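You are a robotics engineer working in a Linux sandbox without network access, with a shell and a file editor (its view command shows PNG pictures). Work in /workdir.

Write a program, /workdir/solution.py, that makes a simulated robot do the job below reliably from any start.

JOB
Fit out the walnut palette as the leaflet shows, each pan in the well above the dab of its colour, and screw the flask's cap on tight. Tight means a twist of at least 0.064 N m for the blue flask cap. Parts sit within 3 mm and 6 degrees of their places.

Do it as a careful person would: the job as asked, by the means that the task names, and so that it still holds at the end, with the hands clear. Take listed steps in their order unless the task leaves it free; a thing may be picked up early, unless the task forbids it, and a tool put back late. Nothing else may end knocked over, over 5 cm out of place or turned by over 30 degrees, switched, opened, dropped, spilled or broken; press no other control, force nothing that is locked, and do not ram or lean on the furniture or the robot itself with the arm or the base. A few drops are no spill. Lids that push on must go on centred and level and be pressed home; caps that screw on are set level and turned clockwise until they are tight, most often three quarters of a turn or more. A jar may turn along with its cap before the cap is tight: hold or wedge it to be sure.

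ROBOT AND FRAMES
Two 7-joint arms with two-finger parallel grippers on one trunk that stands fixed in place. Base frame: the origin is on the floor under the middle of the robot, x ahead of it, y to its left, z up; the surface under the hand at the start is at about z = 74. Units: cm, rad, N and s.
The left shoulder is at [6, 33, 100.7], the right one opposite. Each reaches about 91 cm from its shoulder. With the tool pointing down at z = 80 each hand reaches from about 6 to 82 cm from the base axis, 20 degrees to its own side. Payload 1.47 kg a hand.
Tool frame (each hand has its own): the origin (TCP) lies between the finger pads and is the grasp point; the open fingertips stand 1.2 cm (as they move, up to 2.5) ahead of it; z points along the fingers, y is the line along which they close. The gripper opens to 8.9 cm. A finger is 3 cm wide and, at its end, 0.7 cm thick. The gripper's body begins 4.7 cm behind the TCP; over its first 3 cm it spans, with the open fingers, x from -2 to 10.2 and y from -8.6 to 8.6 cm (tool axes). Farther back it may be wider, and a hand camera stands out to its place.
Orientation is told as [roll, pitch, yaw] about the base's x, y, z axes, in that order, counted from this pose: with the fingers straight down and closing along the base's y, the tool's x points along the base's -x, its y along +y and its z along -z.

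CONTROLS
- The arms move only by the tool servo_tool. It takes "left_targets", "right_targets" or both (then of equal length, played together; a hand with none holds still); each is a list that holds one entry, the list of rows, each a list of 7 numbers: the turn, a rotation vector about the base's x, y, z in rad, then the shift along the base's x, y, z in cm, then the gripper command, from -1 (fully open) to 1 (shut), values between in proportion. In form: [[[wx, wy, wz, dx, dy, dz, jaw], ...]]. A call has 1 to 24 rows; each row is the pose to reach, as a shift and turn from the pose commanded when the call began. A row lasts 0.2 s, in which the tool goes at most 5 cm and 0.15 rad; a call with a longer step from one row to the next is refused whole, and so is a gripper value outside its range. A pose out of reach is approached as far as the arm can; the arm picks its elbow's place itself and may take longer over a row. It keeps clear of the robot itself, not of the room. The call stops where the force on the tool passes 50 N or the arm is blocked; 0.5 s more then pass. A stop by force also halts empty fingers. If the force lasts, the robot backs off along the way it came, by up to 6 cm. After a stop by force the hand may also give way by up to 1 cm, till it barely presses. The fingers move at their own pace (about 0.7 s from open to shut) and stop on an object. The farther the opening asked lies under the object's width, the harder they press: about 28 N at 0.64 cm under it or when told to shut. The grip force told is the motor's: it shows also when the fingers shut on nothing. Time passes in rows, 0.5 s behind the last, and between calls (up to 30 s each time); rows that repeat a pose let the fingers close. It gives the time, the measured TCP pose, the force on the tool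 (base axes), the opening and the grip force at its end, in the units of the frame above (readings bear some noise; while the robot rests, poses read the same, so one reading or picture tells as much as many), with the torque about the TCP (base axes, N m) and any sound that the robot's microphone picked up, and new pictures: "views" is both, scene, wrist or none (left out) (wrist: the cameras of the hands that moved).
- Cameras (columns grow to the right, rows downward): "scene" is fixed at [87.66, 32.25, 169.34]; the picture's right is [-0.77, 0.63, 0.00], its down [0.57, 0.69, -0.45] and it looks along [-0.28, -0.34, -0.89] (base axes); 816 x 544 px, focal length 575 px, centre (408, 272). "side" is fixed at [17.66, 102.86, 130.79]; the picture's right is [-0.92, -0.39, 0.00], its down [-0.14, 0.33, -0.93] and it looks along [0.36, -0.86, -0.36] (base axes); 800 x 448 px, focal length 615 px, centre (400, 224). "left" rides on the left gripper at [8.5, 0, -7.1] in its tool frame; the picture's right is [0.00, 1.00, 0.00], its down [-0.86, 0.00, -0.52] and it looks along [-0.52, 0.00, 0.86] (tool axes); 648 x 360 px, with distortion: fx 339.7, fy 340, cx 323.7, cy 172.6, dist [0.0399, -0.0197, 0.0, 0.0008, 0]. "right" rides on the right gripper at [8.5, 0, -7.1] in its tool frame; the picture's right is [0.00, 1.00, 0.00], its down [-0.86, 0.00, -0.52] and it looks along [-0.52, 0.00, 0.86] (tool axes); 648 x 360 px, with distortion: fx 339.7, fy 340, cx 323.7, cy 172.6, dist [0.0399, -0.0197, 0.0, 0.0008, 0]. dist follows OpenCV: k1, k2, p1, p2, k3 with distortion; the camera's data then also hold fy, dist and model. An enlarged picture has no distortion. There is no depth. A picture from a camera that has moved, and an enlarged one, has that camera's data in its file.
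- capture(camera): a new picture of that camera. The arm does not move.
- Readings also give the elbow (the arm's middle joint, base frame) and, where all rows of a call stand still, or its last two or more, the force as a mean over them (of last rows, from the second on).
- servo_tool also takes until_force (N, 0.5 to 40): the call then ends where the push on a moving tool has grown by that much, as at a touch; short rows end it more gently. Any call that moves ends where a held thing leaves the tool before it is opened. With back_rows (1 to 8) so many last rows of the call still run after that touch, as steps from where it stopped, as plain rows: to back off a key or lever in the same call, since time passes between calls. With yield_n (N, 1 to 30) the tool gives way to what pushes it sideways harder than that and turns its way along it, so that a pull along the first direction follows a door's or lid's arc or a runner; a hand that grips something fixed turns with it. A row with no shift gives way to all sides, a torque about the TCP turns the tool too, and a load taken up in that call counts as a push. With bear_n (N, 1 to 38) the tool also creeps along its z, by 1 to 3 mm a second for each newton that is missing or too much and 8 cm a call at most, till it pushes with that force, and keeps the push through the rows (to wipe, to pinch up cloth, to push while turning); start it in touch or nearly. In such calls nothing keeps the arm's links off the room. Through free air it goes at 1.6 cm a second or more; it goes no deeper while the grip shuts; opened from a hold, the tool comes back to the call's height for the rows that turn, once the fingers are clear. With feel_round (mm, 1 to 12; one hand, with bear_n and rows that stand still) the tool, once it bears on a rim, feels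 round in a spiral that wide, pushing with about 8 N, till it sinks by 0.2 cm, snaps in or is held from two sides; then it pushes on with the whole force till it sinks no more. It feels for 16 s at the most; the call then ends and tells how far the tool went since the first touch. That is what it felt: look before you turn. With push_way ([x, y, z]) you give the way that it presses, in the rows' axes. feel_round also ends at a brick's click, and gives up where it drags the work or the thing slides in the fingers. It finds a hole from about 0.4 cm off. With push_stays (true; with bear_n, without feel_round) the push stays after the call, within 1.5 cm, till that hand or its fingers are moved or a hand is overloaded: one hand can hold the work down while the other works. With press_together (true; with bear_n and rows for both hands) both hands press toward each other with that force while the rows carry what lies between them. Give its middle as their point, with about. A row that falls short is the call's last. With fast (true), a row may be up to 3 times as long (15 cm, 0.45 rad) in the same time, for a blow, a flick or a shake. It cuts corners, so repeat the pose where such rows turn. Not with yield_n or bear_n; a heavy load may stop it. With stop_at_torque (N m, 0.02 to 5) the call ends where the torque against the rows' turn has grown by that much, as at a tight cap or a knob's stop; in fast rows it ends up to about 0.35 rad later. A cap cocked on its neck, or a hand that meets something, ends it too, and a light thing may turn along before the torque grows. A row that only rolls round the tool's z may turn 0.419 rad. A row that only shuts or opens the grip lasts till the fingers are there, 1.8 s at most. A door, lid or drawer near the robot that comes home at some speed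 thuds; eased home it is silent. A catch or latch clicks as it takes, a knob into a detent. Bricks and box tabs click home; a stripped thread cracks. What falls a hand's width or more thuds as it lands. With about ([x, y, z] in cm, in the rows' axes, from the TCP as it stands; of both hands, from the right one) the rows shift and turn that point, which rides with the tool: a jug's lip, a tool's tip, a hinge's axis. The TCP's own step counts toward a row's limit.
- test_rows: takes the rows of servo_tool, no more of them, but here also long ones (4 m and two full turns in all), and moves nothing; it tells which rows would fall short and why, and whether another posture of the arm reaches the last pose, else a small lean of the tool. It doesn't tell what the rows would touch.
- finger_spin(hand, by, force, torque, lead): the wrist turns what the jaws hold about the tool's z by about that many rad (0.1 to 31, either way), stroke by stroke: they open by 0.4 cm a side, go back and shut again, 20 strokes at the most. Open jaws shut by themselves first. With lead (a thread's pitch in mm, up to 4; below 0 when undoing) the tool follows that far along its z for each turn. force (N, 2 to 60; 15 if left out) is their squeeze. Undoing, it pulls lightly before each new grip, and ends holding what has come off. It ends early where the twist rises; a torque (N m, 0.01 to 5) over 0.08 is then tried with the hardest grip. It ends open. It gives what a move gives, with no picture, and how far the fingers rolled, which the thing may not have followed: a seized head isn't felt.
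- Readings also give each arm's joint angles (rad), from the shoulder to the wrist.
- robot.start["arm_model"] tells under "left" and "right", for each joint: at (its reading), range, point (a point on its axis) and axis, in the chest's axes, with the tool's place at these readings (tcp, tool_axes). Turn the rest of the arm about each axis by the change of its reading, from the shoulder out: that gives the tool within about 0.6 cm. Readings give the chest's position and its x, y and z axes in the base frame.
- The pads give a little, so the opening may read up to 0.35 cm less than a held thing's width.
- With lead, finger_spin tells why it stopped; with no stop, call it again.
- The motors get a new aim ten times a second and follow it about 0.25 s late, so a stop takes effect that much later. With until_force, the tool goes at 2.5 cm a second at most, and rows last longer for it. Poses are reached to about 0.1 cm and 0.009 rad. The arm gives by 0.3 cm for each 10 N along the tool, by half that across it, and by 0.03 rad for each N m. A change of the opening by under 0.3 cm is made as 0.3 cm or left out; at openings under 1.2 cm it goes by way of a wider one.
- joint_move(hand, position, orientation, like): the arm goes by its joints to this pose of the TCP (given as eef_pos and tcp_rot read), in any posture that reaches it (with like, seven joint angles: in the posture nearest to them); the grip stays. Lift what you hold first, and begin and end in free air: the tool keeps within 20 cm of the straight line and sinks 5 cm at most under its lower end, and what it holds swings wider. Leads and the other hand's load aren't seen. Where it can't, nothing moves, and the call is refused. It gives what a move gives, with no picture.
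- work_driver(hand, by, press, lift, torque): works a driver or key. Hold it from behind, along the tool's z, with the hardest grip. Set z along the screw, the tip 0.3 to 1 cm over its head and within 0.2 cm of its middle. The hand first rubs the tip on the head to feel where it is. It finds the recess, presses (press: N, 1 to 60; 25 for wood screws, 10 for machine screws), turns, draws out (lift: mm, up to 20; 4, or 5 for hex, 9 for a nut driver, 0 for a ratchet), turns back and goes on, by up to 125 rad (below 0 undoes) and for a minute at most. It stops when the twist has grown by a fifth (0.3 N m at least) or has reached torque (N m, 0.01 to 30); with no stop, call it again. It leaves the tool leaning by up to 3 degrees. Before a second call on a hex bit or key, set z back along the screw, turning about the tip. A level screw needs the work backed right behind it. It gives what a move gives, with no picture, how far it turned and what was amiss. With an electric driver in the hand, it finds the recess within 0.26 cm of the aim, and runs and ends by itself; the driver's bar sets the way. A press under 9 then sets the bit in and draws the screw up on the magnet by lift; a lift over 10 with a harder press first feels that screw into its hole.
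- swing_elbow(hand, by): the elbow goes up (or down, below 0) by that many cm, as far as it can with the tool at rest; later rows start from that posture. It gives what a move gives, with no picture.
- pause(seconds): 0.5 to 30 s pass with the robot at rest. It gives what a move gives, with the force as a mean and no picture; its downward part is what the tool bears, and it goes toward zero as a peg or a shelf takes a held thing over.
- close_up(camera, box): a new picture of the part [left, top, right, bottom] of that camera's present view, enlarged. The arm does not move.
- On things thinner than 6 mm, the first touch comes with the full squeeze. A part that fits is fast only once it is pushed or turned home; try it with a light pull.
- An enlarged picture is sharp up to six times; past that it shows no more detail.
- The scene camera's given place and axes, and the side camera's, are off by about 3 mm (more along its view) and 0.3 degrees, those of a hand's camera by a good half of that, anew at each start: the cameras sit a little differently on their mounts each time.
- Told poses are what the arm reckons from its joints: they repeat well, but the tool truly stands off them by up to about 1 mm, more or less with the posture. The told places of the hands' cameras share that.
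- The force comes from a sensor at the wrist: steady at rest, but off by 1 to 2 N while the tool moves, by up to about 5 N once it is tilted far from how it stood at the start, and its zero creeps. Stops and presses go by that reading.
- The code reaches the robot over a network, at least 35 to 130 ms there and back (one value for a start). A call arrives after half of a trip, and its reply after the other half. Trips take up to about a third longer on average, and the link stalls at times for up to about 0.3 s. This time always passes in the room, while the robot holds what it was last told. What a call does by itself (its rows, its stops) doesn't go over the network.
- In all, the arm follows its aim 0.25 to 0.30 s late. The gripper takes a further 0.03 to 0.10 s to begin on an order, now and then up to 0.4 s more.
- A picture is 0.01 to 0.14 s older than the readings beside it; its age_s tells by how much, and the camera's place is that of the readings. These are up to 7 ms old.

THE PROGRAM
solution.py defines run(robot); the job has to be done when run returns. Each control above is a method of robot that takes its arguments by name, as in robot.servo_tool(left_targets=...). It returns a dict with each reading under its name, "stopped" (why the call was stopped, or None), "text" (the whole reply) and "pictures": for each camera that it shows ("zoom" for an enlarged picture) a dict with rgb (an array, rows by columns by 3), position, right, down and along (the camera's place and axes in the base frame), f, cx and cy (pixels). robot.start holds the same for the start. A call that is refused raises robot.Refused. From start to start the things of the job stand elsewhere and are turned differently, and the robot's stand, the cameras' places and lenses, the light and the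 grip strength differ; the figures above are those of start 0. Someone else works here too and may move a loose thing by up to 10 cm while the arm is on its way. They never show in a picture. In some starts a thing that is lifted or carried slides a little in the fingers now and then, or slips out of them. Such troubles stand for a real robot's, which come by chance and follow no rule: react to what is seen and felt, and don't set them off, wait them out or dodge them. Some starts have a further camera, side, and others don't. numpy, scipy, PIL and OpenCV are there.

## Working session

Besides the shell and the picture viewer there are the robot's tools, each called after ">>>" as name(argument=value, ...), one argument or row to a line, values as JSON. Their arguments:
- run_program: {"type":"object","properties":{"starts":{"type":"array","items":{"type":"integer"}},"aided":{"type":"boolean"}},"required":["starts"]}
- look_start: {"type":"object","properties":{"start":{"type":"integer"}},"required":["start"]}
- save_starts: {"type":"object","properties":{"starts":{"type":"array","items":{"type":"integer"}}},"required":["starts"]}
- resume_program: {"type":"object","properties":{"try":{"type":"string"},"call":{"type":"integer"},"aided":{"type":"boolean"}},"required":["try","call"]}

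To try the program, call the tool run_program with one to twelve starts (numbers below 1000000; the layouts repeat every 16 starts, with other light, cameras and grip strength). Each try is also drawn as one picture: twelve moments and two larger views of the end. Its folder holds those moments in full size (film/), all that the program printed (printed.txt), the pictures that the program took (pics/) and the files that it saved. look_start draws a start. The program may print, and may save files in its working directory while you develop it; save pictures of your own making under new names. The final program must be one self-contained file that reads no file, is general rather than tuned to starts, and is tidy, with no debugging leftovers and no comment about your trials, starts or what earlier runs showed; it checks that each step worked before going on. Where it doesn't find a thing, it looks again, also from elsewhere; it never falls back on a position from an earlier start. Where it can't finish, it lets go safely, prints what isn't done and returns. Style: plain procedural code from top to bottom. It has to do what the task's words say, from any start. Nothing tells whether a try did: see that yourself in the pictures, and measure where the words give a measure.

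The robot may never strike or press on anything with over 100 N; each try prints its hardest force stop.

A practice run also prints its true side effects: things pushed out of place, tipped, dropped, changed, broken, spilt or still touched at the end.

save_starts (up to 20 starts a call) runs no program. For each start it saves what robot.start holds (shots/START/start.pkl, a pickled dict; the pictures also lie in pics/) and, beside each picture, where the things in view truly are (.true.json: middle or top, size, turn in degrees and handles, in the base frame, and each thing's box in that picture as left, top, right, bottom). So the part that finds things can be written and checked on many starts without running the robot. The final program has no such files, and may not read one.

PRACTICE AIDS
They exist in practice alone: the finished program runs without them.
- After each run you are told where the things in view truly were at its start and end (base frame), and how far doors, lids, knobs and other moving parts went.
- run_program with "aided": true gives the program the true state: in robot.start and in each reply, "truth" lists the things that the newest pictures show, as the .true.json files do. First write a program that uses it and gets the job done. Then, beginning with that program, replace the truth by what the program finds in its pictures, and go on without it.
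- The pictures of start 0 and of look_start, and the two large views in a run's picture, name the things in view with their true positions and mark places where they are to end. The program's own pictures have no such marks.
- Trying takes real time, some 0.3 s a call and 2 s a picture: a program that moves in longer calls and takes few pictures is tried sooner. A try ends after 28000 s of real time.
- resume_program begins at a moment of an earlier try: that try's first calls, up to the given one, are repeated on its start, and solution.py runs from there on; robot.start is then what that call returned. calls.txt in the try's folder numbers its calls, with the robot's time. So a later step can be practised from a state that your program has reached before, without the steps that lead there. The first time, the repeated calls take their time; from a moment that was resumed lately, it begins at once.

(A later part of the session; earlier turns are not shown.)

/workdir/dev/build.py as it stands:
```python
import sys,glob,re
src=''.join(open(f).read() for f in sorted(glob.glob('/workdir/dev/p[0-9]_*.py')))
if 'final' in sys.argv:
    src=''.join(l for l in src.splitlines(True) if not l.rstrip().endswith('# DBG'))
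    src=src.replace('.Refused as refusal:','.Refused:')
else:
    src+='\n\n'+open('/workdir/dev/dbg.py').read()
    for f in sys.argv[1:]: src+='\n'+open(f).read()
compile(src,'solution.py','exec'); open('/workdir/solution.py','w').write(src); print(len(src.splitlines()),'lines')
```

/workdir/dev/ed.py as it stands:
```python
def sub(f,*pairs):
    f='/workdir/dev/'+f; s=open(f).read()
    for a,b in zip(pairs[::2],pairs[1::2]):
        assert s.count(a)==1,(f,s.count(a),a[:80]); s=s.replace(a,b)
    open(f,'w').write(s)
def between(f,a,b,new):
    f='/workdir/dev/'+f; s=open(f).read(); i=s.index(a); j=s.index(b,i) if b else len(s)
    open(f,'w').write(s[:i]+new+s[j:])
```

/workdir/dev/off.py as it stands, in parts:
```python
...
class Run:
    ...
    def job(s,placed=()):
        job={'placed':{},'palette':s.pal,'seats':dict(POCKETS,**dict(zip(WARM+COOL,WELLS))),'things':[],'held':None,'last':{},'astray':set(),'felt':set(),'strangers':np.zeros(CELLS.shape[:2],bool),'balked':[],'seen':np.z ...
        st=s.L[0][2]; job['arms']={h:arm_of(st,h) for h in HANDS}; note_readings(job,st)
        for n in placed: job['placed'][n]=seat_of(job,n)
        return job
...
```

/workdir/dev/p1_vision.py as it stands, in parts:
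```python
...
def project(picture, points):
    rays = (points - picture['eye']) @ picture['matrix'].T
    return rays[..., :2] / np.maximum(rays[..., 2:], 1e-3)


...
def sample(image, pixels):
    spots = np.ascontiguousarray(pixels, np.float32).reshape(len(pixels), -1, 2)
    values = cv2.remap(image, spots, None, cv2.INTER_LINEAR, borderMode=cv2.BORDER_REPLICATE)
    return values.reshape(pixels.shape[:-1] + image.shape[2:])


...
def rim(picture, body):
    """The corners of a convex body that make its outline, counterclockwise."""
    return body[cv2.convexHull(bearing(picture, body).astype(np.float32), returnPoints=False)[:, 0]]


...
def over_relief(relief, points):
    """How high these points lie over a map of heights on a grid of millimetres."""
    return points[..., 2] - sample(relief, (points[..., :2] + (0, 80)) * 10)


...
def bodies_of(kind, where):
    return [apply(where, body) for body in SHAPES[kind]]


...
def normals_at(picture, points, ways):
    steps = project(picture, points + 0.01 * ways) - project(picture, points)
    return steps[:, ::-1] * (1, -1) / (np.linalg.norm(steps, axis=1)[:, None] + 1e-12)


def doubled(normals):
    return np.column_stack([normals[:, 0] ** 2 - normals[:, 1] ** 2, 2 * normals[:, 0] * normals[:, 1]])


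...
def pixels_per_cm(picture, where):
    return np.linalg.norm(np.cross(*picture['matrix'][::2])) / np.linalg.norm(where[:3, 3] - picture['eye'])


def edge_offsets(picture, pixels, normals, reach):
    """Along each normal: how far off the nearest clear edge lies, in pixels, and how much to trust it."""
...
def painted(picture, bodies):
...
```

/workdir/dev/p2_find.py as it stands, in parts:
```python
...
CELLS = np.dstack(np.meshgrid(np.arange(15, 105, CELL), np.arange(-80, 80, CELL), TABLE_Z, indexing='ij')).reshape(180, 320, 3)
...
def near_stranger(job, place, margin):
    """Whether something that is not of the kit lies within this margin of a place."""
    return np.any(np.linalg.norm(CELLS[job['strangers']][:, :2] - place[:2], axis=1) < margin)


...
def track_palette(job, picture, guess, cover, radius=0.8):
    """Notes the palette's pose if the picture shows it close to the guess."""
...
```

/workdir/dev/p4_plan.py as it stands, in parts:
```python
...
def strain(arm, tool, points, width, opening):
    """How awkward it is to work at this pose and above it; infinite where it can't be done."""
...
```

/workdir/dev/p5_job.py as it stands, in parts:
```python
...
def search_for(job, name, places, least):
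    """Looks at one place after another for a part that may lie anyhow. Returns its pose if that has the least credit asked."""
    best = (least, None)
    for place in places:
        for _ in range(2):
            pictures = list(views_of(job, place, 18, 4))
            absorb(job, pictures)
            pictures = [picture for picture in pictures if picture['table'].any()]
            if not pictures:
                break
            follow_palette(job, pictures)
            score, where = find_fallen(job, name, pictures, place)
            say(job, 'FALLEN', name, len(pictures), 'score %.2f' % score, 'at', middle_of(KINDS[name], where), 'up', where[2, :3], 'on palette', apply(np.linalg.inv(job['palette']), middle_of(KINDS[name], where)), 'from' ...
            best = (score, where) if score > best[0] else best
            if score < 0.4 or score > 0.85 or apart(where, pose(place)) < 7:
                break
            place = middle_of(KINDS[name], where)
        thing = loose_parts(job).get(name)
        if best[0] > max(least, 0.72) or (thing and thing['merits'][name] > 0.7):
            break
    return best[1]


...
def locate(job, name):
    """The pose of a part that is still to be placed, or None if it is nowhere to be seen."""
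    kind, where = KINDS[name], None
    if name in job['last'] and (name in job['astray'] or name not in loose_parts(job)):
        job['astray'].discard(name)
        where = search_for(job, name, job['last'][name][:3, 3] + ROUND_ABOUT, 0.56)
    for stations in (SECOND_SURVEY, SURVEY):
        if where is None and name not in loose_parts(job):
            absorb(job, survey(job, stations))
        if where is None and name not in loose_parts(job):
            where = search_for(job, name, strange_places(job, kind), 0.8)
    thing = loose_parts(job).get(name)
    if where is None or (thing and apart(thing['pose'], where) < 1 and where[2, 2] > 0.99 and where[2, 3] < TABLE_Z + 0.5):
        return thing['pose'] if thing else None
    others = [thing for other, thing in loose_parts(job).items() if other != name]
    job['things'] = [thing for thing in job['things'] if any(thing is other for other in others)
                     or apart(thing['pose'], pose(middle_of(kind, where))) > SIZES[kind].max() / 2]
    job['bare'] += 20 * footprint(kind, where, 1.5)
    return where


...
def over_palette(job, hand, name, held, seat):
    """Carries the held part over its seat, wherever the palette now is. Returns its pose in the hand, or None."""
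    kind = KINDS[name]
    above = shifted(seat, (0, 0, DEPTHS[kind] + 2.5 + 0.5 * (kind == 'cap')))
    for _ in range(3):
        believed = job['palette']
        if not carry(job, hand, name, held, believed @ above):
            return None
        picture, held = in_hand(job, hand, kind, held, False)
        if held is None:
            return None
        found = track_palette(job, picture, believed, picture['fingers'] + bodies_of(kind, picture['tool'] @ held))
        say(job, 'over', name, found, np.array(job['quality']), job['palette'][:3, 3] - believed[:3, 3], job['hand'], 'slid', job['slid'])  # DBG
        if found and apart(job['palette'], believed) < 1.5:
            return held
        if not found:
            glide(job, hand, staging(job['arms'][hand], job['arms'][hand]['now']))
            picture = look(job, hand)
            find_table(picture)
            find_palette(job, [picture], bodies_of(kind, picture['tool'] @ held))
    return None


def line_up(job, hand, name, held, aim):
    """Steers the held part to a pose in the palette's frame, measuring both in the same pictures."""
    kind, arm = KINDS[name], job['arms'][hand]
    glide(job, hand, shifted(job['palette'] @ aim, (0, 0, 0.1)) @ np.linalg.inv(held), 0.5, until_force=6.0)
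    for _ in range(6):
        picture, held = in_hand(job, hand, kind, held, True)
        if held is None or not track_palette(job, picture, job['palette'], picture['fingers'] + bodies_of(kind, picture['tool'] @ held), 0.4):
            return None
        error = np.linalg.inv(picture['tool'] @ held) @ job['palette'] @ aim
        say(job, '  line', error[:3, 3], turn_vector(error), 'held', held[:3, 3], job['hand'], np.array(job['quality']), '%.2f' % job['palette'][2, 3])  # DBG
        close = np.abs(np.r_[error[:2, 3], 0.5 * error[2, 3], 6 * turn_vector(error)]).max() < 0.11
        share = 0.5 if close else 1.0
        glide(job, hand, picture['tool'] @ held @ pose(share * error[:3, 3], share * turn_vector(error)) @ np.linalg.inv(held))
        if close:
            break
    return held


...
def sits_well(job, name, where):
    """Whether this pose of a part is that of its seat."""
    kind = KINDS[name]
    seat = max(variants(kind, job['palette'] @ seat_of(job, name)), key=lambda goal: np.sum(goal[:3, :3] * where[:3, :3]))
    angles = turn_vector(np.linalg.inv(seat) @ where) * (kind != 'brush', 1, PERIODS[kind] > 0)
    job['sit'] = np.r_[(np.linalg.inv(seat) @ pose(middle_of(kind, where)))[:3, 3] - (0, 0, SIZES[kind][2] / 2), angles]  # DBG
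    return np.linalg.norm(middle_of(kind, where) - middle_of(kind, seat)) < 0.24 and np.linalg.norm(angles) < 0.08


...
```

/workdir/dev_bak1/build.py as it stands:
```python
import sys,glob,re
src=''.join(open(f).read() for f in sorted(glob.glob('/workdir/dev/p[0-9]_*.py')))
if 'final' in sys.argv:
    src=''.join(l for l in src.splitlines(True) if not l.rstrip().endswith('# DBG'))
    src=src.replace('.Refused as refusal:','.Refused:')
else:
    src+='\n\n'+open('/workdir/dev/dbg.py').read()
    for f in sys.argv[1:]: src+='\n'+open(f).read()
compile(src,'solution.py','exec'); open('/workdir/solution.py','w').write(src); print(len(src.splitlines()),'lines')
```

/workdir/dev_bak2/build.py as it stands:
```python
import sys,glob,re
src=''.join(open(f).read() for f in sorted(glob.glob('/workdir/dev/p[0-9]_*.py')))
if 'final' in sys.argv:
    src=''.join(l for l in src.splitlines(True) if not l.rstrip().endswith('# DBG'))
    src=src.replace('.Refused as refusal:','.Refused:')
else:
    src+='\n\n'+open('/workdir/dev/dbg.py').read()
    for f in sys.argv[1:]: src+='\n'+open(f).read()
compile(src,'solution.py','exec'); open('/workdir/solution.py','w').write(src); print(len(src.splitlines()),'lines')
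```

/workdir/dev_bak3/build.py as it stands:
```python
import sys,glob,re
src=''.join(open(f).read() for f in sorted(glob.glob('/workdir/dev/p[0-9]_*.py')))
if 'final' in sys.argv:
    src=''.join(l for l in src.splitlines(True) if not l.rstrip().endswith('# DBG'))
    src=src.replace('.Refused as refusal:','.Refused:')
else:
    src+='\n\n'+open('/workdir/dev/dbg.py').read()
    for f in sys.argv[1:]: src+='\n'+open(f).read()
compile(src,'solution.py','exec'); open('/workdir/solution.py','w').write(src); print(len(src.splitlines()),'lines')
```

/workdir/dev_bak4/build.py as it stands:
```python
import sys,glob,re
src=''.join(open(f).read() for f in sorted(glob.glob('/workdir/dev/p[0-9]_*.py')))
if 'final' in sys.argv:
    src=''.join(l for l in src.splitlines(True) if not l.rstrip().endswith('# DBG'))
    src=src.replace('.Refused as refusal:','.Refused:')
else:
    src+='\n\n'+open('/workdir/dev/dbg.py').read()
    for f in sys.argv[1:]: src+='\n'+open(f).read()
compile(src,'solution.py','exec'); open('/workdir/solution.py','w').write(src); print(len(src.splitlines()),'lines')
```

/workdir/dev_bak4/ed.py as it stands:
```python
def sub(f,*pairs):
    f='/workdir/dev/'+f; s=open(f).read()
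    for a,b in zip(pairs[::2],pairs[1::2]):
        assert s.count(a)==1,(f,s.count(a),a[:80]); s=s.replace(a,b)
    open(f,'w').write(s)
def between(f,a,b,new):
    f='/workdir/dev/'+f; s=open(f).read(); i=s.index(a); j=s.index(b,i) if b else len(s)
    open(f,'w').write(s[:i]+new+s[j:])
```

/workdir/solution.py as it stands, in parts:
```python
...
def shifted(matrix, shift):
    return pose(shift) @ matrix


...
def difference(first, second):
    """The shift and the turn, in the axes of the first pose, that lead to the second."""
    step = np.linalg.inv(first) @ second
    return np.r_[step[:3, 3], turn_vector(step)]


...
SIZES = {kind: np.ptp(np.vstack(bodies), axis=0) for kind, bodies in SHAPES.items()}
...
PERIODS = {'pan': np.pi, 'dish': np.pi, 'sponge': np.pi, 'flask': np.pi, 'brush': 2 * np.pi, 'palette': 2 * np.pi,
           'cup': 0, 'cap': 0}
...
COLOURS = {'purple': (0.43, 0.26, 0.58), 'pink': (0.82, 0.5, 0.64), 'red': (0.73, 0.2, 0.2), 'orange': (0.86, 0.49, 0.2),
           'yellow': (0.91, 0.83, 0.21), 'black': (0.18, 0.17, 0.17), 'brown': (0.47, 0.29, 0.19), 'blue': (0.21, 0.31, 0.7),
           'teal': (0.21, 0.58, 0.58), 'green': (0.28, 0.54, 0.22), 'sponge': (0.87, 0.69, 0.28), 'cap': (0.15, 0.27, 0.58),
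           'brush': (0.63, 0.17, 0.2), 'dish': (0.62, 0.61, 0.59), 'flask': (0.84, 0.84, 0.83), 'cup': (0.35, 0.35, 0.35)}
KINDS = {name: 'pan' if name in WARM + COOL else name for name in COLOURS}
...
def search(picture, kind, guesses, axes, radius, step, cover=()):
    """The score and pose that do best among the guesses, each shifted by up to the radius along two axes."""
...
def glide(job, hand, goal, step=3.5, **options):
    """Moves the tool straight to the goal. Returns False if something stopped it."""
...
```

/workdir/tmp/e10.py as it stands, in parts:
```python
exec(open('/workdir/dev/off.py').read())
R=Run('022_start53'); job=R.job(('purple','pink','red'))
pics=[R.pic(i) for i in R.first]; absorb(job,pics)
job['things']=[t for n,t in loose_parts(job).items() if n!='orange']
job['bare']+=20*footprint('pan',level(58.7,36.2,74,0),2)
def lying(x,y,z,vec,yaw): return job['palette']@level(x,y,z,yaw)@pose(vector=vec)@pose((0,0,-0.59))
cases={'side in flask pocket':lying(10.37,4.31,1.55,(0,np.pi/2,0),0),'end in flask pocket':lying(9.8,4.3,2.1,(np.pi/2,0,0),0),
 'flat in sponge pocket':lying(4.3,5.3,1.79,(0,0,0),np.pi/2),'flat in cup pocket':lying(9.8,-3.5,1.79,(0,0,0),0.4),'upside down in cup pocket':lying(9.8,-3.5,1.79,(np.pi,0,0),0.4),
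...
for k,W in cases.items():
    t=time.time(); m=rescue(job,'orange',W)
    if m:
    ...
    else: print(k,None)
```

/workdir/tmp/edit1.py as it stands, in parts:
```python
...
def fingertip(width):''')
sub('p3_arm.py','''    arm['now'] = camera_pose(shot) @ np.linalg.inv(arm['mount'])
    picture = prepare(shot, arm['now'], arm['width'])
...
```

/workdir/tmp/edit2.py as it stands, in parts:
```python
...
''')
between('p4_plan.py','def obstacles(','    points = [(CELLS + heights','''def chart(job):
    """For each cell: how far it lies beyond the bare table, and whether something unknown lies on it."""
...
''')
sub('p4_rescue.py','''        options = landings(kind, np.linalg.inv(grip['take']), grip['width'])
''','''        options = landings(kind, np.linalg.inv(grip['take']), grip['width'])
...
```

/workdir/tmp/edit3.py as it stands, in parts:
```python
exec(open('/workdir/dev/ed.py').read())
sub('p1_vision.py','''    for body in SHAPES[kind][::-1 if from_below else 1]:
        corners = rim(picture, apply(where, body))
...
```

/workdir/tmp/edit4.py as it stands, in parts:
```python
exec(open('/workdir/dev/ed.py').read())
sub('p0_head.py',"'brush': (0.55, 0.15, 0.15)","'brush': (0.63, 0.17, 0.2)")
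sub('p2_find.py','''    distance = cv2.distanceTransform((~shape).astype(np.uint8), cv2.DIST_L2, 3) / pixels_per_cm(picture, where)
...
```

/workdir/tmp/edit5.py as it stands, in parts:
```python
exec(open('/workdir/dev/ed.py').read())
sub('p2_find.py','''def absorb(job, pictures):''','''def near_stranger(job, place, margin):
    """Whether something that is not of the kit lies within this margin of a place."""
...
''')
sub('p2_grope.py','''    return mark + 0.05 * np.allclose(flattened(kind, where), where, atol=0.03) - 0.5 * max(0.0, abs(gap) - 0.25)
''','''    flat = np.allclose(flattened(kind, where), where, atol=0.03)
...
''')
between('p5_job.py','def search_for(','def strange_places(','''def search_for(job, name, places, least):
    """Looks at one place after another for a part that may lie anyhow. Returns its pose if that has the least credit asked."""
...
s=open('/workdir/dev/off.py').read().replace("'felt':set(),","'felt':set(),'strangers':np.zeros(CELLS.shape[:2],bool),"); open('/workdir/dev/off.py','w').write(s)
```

```bash
cd /workdir && python3 dev/build.py final && cat > tmp/lint.py <<'EOF'
import ast,builtins,collections,re
src=open('/workdir/solution.py').read(); T=ast.parse(src)
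loads=collections.Counter(n.id for n in ast.walk(T) if isinstance(n,ast.Name) and isinstance(n.ctx,ast.Load))
top={}
for n in T.body:
    if isinstance(n,ast.FunctionDef): assert n.name not in top,n.name; top[n.name]=n.lineno
    elif isinstance(n,ast.Assign):
        for t in n.targets: top[t.id]=n.lineno
    elif isinstance(n,(ast.Import,ast.ImportFrom)):
        for a in n.names: top[a.asname or a.name]=n.lineno
print('unused top',[k for k in top if not loads[k]])
for f in T.body:
    if not isinstance(f,ast.FunctionDef): continue
    st={n.id for n in ast.walk(f) if isinstance(n,ast.Name) and isinstance(n.ctx,ast.Store)}|{a.arg for n in ast.walk(f) if isinstance(n,ast.arguments) for a in n.args+([n.kwarg] if n.kwarg else [])}
    st|={n.name for n in ast.walk(f) if isinstance(n,(ast.ExceptHandler,ast.FunctionDef)) and n.name and n is not f}
    ld={n.id for n in ast.walk(f) if isinstance(n,ast.Name) and isinstance(n.ctx,ast.Load)}
    if st-ld-{'_'}: print(f.name,'unused',st-ld-{'_'})
    und=ld-st-set(top)-set(dir(builtins))
    if und: print(f.name,'UNDEFINED',und)
    late=[k for k in ld-st if k in top and top[k]>f.lineno]
    if late: print(f.name,'uses later',late)
    sh=[k for k in st if k in top]
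    if sh: print(f.name,'shadows',sh)
keys=collections.Counter(re.findall(r"job\['(\w+)'\]",src)); print(keys)
keys=collections.Counter(re.findall(r"arm\['(\w+)'\]",src)); print(keys)
print('long',[(i+1,len(l)) for i,l in enumerate(src.splitlines()) if len(l)>135])
print([l for l in src.splitlines() if re.search(r'DBG|say\(|truth|open\(|pickle|trial|start \d',l)])
EOF
python3 tmp/lint.py
```

```text
1685 lines
unused top ['run']
rod UNDEFINED {'stations'}
prepare uses later ['fingertip']
search uses later ['painted', 'pixels_per_cm']
absorb uses later ['yaw_gap']
relief_of uses later ['seat_of']
rested uses later ['cloud']
credit uses later ['sits_well', 'cloud']
odd_spots uses later ['seat_of', 'chart']
find_fallen uses later ['seat_of']
plan uses later ['seat_of']
pick_up uses later ['holding']
line_up unused {'arm'}
Counter({'palette': 40, 'arms': 31, 'placed': 11, 'things': 11, 'bare': 6, 'last': 6, 'held': 5, 'robot': 5, 'strangers': 4, 'astray': 4, 'holder': 4, 'tight': 4, 'seen': 3, 'seats': 3, 'felt': 3, 'balked': 3, 'unsure': 3})
Counter({'now': 25, 'width': 13, 'points': 5, 'jaw': 4, 'squeeze': 3, 'axes': 2, 'range': 2, 'error': 2, 'at': 1, 'tool': 1, 'mount': 1})
long [(374, 136), (397, 137), (575, 136), (583, 143), (597, 136), (683, 145), (1104, 141), (1188, 136), (1485, 142), (1672, 136)]
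[]
```

```bash
cd /workdir && cat > tmp/fix.py <<'EOF'
exec(open('/workdir/dev/ed.py').read())
import re,glob
def cut(f,name):
    p='/workdir/dev/'+f; s=open(p).read(); i=s.index('def %s('%name)
    m=re.search(r'\n\n\n(?=\S)',s[i:])
    if m: block=s[i:i+m.start()]; s=s[:i]+s[i+m.end():]
    else: block=s[i:].rstrip('\n'); s=s[:i].rstrip('\n')+'\n'
    open(p,'w').write(s); return block
def put(f,before,*blocks):
    p='/workdir/dev/'+f; s=open(p).read(); i=s.index('def %s('%before)
    open(p,'w').write(s[:i]+''.join(b+'\n\n\n' for b in blocks)+s[i:])
def append(f,*blocks):
    p='/workdir/dev/'+f; s=open(p).read().rstrip('\n')
    open(p,'w').write(s+''.join('\n\n\n'+b for b in blocks)+'\n')
put('p1_vision.py','prepare',cut('p1_vision.py','fingertip'))
put('p1_vision.py','search',cut('p1_vision.py','painted'),cut('p1_vision.py','pixels_per_cm'))
put('p2_find.py','absorb',cut('p2_find.py','yaw_gap'))
put('p5_job.py','pick_up',cut('p5_job.py','holding'))
append('p2_find.py','# ---------------------------------------------------------------- places and the chart of the table\n\n'+cut('p2_grope.py','middle_of'),
       cut('p4_plan.py','variants'),cut('p4_plan.py','seat_of'),cut('p5_job.py','sits_well'),cut('p4_plan.py','cloud'),cut('p4_plan.py','footprint'),cut('p4_plan.py','chart'))
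sub('p5_job.py',"    kind, arm = KINDS[name], job['arms'][hand]\n    glide(job, hand, shifted(job['palette'] @ aim","    kind = KINDS[name]\n    glide(job, hand, shifted(job['palette'] @ aim")
EOF
python3 tmp/fix.py && python3 dev/build.py final && python3 tmp/lint.py && awk 'length>132 {print NR": "$0}' solution.py
```

```text
1687 lines
unused top ['run']
rod UNDEFINED {'stations'}
Counter({'palette': 40, 'arms': 30, 'placed': 11, 'things': 11, 'bare': 6, 'last': 6, 'held': 5, 'robot': 5, 'strangers': 4, 'astray': 4, 'holder': 4, 'tight': 4, 'seen': 3, 'seats': 3, 'felt': 3, 'balked': 3, 'unsure': 3})
Counter({'now': 25, 'width': 13, 'points': 5, 'jaw': 4, 'squeeze': 3, 'axes': 2, 'range': 2, 'error': 2, 'at': 1, 'tool': 1, 'mount': 1})
long [(374, 136), (397, 137), (622, 136), (630, 143), (644, 136), (730, 145), (1114, 141), (1198, 136), (1495, 142), (1674, 136)]
[]
206:         seen &= np.all(over_relief(picture['relief'], points[:, None] + np.arange(0.2, 6, 0.3)[:, None] * rays[:, None]) > 0, axis=1)
317:     slopes = np.column_stack([((project(picture, points + 1e-4 * motion) - pixels) * normals).sum(axis=1) * 1e4 for motion in motions])
374:     expected = light * picture['white'] * np.exp(gain) * ((np.power(COLOURS[name], 2.2) + glare) / (ground ** 2.2 + glare)) ** (1 / 2.2)
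397:     merits = {name: merit - {'cup': 0.3, 'dish': 0.3, 'brush': 1.2}.get(kind, 2) * min(misfit, 0.25) for name, misfit in misfits.items()}
476:         if np.all(np.abs(difference(job['palette'], where)[:2]) < SIZES['palette'][:2] / 2) or near_stranger(job, where[:3, 3], 1.7):
622:             cv2.fillConvexPoly(relief, cv2.convexHull(((body[:, :2] + (0, 80)) * 10).round().astype(np.int32)), float(pick(body[:, 2])))
630:     expected, board = [cv2.dilate(painted(picture, bodies).astype(np.uint8), np.ones((5, 5), np.uint8)) > 0 for bodies in (known, palette[:1])]
637:         cv2.polylines(loudness, [(project(picture, rim(picture, body)).clip(-2e3, 2e3) * 8).astype(np.int32)], True, 0.3, 3, shift=3)
644:     faces = [((0, 0, 0), PERIODS[kind]), ((np.pi, 0, 0), PERIODS[kind]), ((np.pi / 2, 0, 0), 2 * np.pi), ((0, np.pi / 2, 0), 2 * np.pi)]
730:             pixels, normals, scale = project(picture, points[seen]), normals_at(picture, points[seen], ways[seen]), pixels_per_cm(picture, where)
731:             edges = ((sample(picture['field'], pixels) + sample(picture['novel'], pixels)) * doubled(normals)).sum(axis=1).mean() / 2
890:     rows = [[*turn_vector(where[:3, :3] @ arm['now'][:3, :3].T), *(where[:3, 3] - arm['now'][:3, 3]), arm['jaw']] for where in poses]
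983:                      ((-2.2, 0, -12), (2.2, 6.5 + opening / 4, -4.7)), ((0, 0, -12), (10.4, 3.0, -4.7)), ((-5, 0, -35), (5, 5, -7.7))])
1114:     return [(sign * source[:3, :3] @ axis, size, share) for axis, size, share in axes for sign in (1, -1) if abs(source[2, :3] @ axis) < 0.7]
1187:         cost = grip['cost'] + (strain(arm, source @ grip['take'], points, grip['width'], grip['opening']) if least < limit else np.inf)
1198: SURVEY = ((50, 42, np.pi), (64, 42, np.pi / 2), (56, 22, np.pi / 2), (33, 13, 0), (55, 4, 0), (56, 8, -np.pi / 2), (56, 42, -np.pi / 2))
1495:         if held is None or not track_palette(job, picture, job['palette'], picture['fingers'] + bodies_of(kind, picture['tool'] @ held), 0.4):
1674:            'seen': np.zeros(CELLS.shape[:2], int), 'bare': np.zeros(CELLS.shape[:2], int), 'strangers': np.zeros(CELLS.shape[:2], bool)}
```

```bash
cd /workdir && cat > tmp/fix.py <<'EOF'
exec(open('/workdir/dev/ed.py').read())
sub('p1_vision.py',
"""        seen &= np.all(over_relief(picture['relief'], points[:, None] + np.arange(0.2, 6, 0.3)[:, None] * rays[:, None]) > 0, axis=1)
""","""        lines = points[:, None] + np.arange(0.2, 6, 0.3)[:, None] * rays[:, None]
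        seen &= np.all(over_relief(picture['relief'], lines) > 0, axis=1)
""",
"""    slopes = np.column_stack([((project(picture, points + 1e-4 * motion) - pixels) * normals).sum(axis=1) * 1e4 for motion in motions])
""","""    slopes = np.column_stack([((project(picture, points + 1e-4 * motion) - pixels) * normals).sum(axis=1) * 1e4
                              for motion in motions])
""")
sub('p2_find.py',
"""    expected = light * picture['white'] * np.exp(gain) * ((np.power(COLOURS[name], 2.2) + glare) / (ground ** 2.2 + glare)) ** (1 / 2.2)
""","""    shade = ((np.power(COLOURS[name], 2.2) + glare) / (ground ** 2.2 + glare)) ** (1 / 2.2)
    expected = light * picture['white'] * np.exp(gain) * shade
""",
"""    merits = {name: merit - {'cup': 0.3, 'dish': 0.3, 'brush': 1.2}.get(kind, 2) * min(misfit, 0.25) for name, misfit in misfits.items()}
""","""    colour_weight = {'cup': 0.3, 'dish': 0.3, 'brush': 1.2}.get(kind, 2)
    merits = {name: merit - colour_weight * min(misfit, 0.25) for name, misfit in misfits.items()}
""",
"""        if np.all(np.abs(difference(job['palette'], where)[:2]) < SIZES['palette'][:2] / 2) or near_stranger(job, where[:3, 3], 1.7):
""","""        on_palette = np.all(np.abs(difference(job['palette'], where)[:2]) < SIZES['palette'][:2] / 2)
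        if on_palette or near_stranger(job, where[:3, 3], 1.7):
""")
sub('p2_grope.py',
"""            cv2.fillConvexPoly(relief, cv2.convexHull(((body[:, :2] + (0, 80)) * 10).round().astype(np.int32)), float(pick(body[:, 2])))
""","""            corners = ((body[:, :2] + (0, 80)) * 10).round().astype(np.int32)
            cv2.fillConvexPoly(relief, cv2.convexHull(corners), float(pick(body[:, 2])))
""",
"""    expected, board = [cv2.dilate(painted(picture, bodies).astype(np.uint8), np.ones((5, 5), np.uint8)) > 0 for bodies in (known, palette[:1])]
""","""    expected, board = [cv2.dilate(painted(picture, bodies).astype(np.uint8), np.ones((5, 5), np.uint8)) > 0
                       for bodies in (known, palette[:1])]
""",
"""        cv2.polylines(loudness, [(project(picture, rim(picture, body)).clip(-2e3, 2e3) * 8).astype(np.int32)], True, 0.3, 3, shift=3)
""","""        corners = (project(picture, rim(picture, body)).clip(-2e3, 2e3) * 8).astype(np.int32)
        cv2.polylines(loudness, [corners], True, 0.3, 3, shift=3)
""",
"""((np.pi, 0, 0), PERIODS[kind]), ((np.pi / 2, 0, 0), 2 * np.pi), ((0""","""((np.pi, 0, 0), PERIODS[kind]),
             ((np.pi / 2, 0, 0), 2 * np.pi), ((0""",
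"""            pixels, normals, scale = project(picture, points[seen]), normals_at(picture, points[seen], ways[seen]), pixels_per_cm(picture, where)
            edges = ((sample(picture['field'], pixels) + sample(picture['novel'], pixels)) * doubled(normals)).sum(axis=1).mean() / 2
            misses = np.minimum(np.abs(edge_offsets(picture, pixels, normals, 2.0)[0]) / scale, 0.2)
""","""            pixels, normals = project(picture, points[seen]), normals_at(picture, points[seen], ways[seen])
            field = (sample(picture['field'], pixels) + sample(picture['novel'], pixels)) / 2
            edges = (field * doubled(normals)).sum(axis=1).mean()
            misses = np.minimum(np.abs(edge_offsets(picture, pixels, normals, 2.0)[0]) / pixels_per_cm(picture, where), 0.2)
""")
sub('p3_arm.py',
"""arm['now'][:3, 3]), arm['jaw']] for where in poses]""","""arm['now'][:3, 3]), arm['jaw']]
            for where in poses]""")
sub('p4_plan.py',
"""(2.2, 6.5 + opening / 4, -4.7)), ((0, 0, -12), (10.4, 3.0, -4.7)), ((-5, 0, -35), (5, 5, -7.7))])""",
"""(2.2, 6.5 + opening / 4, -4.7)),
                     ((0, 0, -12), (10.4, 3.0, -4.7)),
                     ((-5, 0, -35), (5, 5, -7.7))])""")
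sub('p4_rescue.py',
"""size, share) for axis, size, share in axes for sign in (1, -1) if abs""","""size, share)
            for axis, size, share in axes for sign in (1, -1) if abs""",
"""        cost = grip['cost'] + (strain(arm, source @ grip['take'], points, grip['width'], grip['opening']) if least < limit else np.inf)
""","""        if least >= limit:
            break
        cost = grip['cost'] + strain(arm, source @ grip['take'], points, grip['width'], grip['opening'])
""")
sub('p5_job.py',
"""(55, 4, 0), (56, 8, -np.pi / 2), (56, 42, -np.pi / 2))""","""(55, 4, 0),
          (56, 8, -np.pi / 2), (56, 42, -np.pi / 2))""",
"""        if held is None or not track_palette(job, picture, job['palette'], picture['fingers'] + bodies_of(kind, picture['tool'] @ held), 0.4):
            return None
""","""        if held is None:
            return None
        if not track_palette(job, picture, job['palette'], picture['fingers'] + bodies_of(kind, picture['tool'] @ held), 0.4):
            return None
""",
"""'bare': np.zeros(CELLS.shape[:2], int), 'strangers'""","""'bare': np.zeros(CELLS.shape[:2], int),
           'strangers'""")
EOF
python3 tmp/fix.py && python3 tmp/e10.py && python3 dev/build.py final && python3 tmp/lint.py && python3 -c "import solution; print('ok')" && rm -rf __pycache__ && grep -n '#' solution.py | grep -v '# -----' | cut -c1-170 && tail -45 solution.py
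```

```text
side in flask pocket right cost 8.70 w 3.00 lean 0.01 tip z 0.10 1.9s
end in flask pocket right cost 4.33 w 1.90 lean 1.00 tip z 1.82 2.6s
flat in sponge pocket left cost 5.86 w 1.90 lean 0.01 tip z 0.10 1.5s
flat in cup pocket left cost 5.86 w 1.90 lean 0.01 tip z 0.10 1.3s
upside down in cup pocket left cost 21.93 w 1.90 lean 0.01 tip z 0.10 1.2s
flat in dish pocket right cost 1.95 w 1.90 lean 0.01 tip z 0.15 1.5s
wrong well right cost 1.95 w 1.90 lean 0.01 tip z 0.15 1.5s
flat in flask pocket None
1707 lines
unused top ['run']
rod UNDEFINED {'stations'}
Counter({'palette': 40, 'arms': 30, 'placed': 11, 'things': 11, 'bare': 6, 'last': 6, 'held': 5, 'robot': 5, 'strangers': 4, 'astray': 4, 'holder': 4, 'tight': 4, 'seen': 3, 'seats': 3, 'felt': 3, 'balked': 3, 'unsure': 3})
Counter({'now': 25, 'width': 13, 'points': 5, 'jaw': 4, 'squeeze': 3, 'axes': 2, 'range': 2, 'error': 2, 'at': 1, 'tool': 1, 'mount': 1})
long []
[]
ok
89:# Every shape is a list of convex bodies; seen from above, a later body hides the earlier ones.
107:# Turn about the upright axis after which a thing looks the same; 0 for round things.
111:# Colours on a scale where the table is a grey of 0.45.
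117:# The middle of each pocket on the palette, and how deep the pockets are.
120:# How far over a part's foot the fingertips stay.
221:    # What has sunk into its pocket shows down to the palette's top only.
1024:    # Under a leaning hand the elbow swings out the way of the wrist.
1213:# Where the left hand looks from (x, y, heading); the right hand takes the mirrored poses.
1358:# Where a part is aimed, try after try, as shifts along and across the tool.
1406:    # The size in the picture tells the depth of a part in the hand, unless it is seen end-on.
1542:    # The fingers meet the palette before the brush is right down; it drops the rest of the way into its groove.
        job['astray'].add(name)


def fit_out(job):
    """Finds the kit and puts the parts in, in the leaflet's order, until all are in or one of them fails."""
    pictures = survey(job, SURVEY)
    if not find_palette(job, pictures):
        pictures += survey(job, SECOND_SURVEY)
        if not find_palette(job, pictures):
            return
    calibrate(job, pictures)
    absorb(job, pictures)
    job['seats'] = dict(POCKETS, **read_dabs(job, pictures))
    take_stock(job)
    for step, name in enumerate(ORDER):
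        job['unsure'] = name in ('sponge', 'cap')
        if not fit_in(job, name):
            return
        job['placed'][name] = seat_of(job, name)
        if job['unsure']:
            inspect(job)
        for earlier in [earlier for earlier in ORDER[:step + 1] if earlier not in job['placed']]:
            if not fit_in(job, earlier):
                return
            job['placed'][earlier] = seat_of(job, earlier)


def run(robot):
    job = {'robot': robot, 'arms': {hand: arm_of(robot.start, hand) for hand in HANDS}, 'things': [], 'placed': {}, 'last': {},
           'astray': set(), 'felt': set(), 'balked': [], 'held': None, 'tight': False,
           'seen': np.zeros(CELLS.shape[:2], int), 'bare': np.zeros(CELLS.shape[:2], int),
           'strangers': np.zeros(CELLS.shape[:2], bool)}
    note_readings(job, robot.start)
    for hand, arm in job['arms'].items():
        arm.update(jaw=-1.0, error=np.eye(4), mount=np.linalg.inv(arm['now']) @ camera_pose(robot.start['pictures'][hand]))
    try:
        fit_out(job)
    except Exception as error:
        print('Stopped:', error)
        if job['held']:
            lower_and_let_go(job)
    for hand in HANDS:
        park(job, hand)
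    missing = [name for name in ORDER if name not in job['placed']]
    print('Not done: ' + ', '.join(missing) if missing else 'All parts are in and the cap is tight.')
```

```bash
cd /workdir && python3 - <<'EOF'
exec(open('/workdir/dev/ed.py').read())
sub('p0_head.py',"# The middle of each pocket on the palette, and how deep the pockets are.","# Where the middle of each part goes on the palette, and how deep the pockets are.")
EOF
python3 dev/build.py final && cp solution.py tmp/final_v1.py && md5sum solution.py
```

```text
1707 lines
bb398c5aa2b81201cdf0f2c6efef8c1e  solution.py
```

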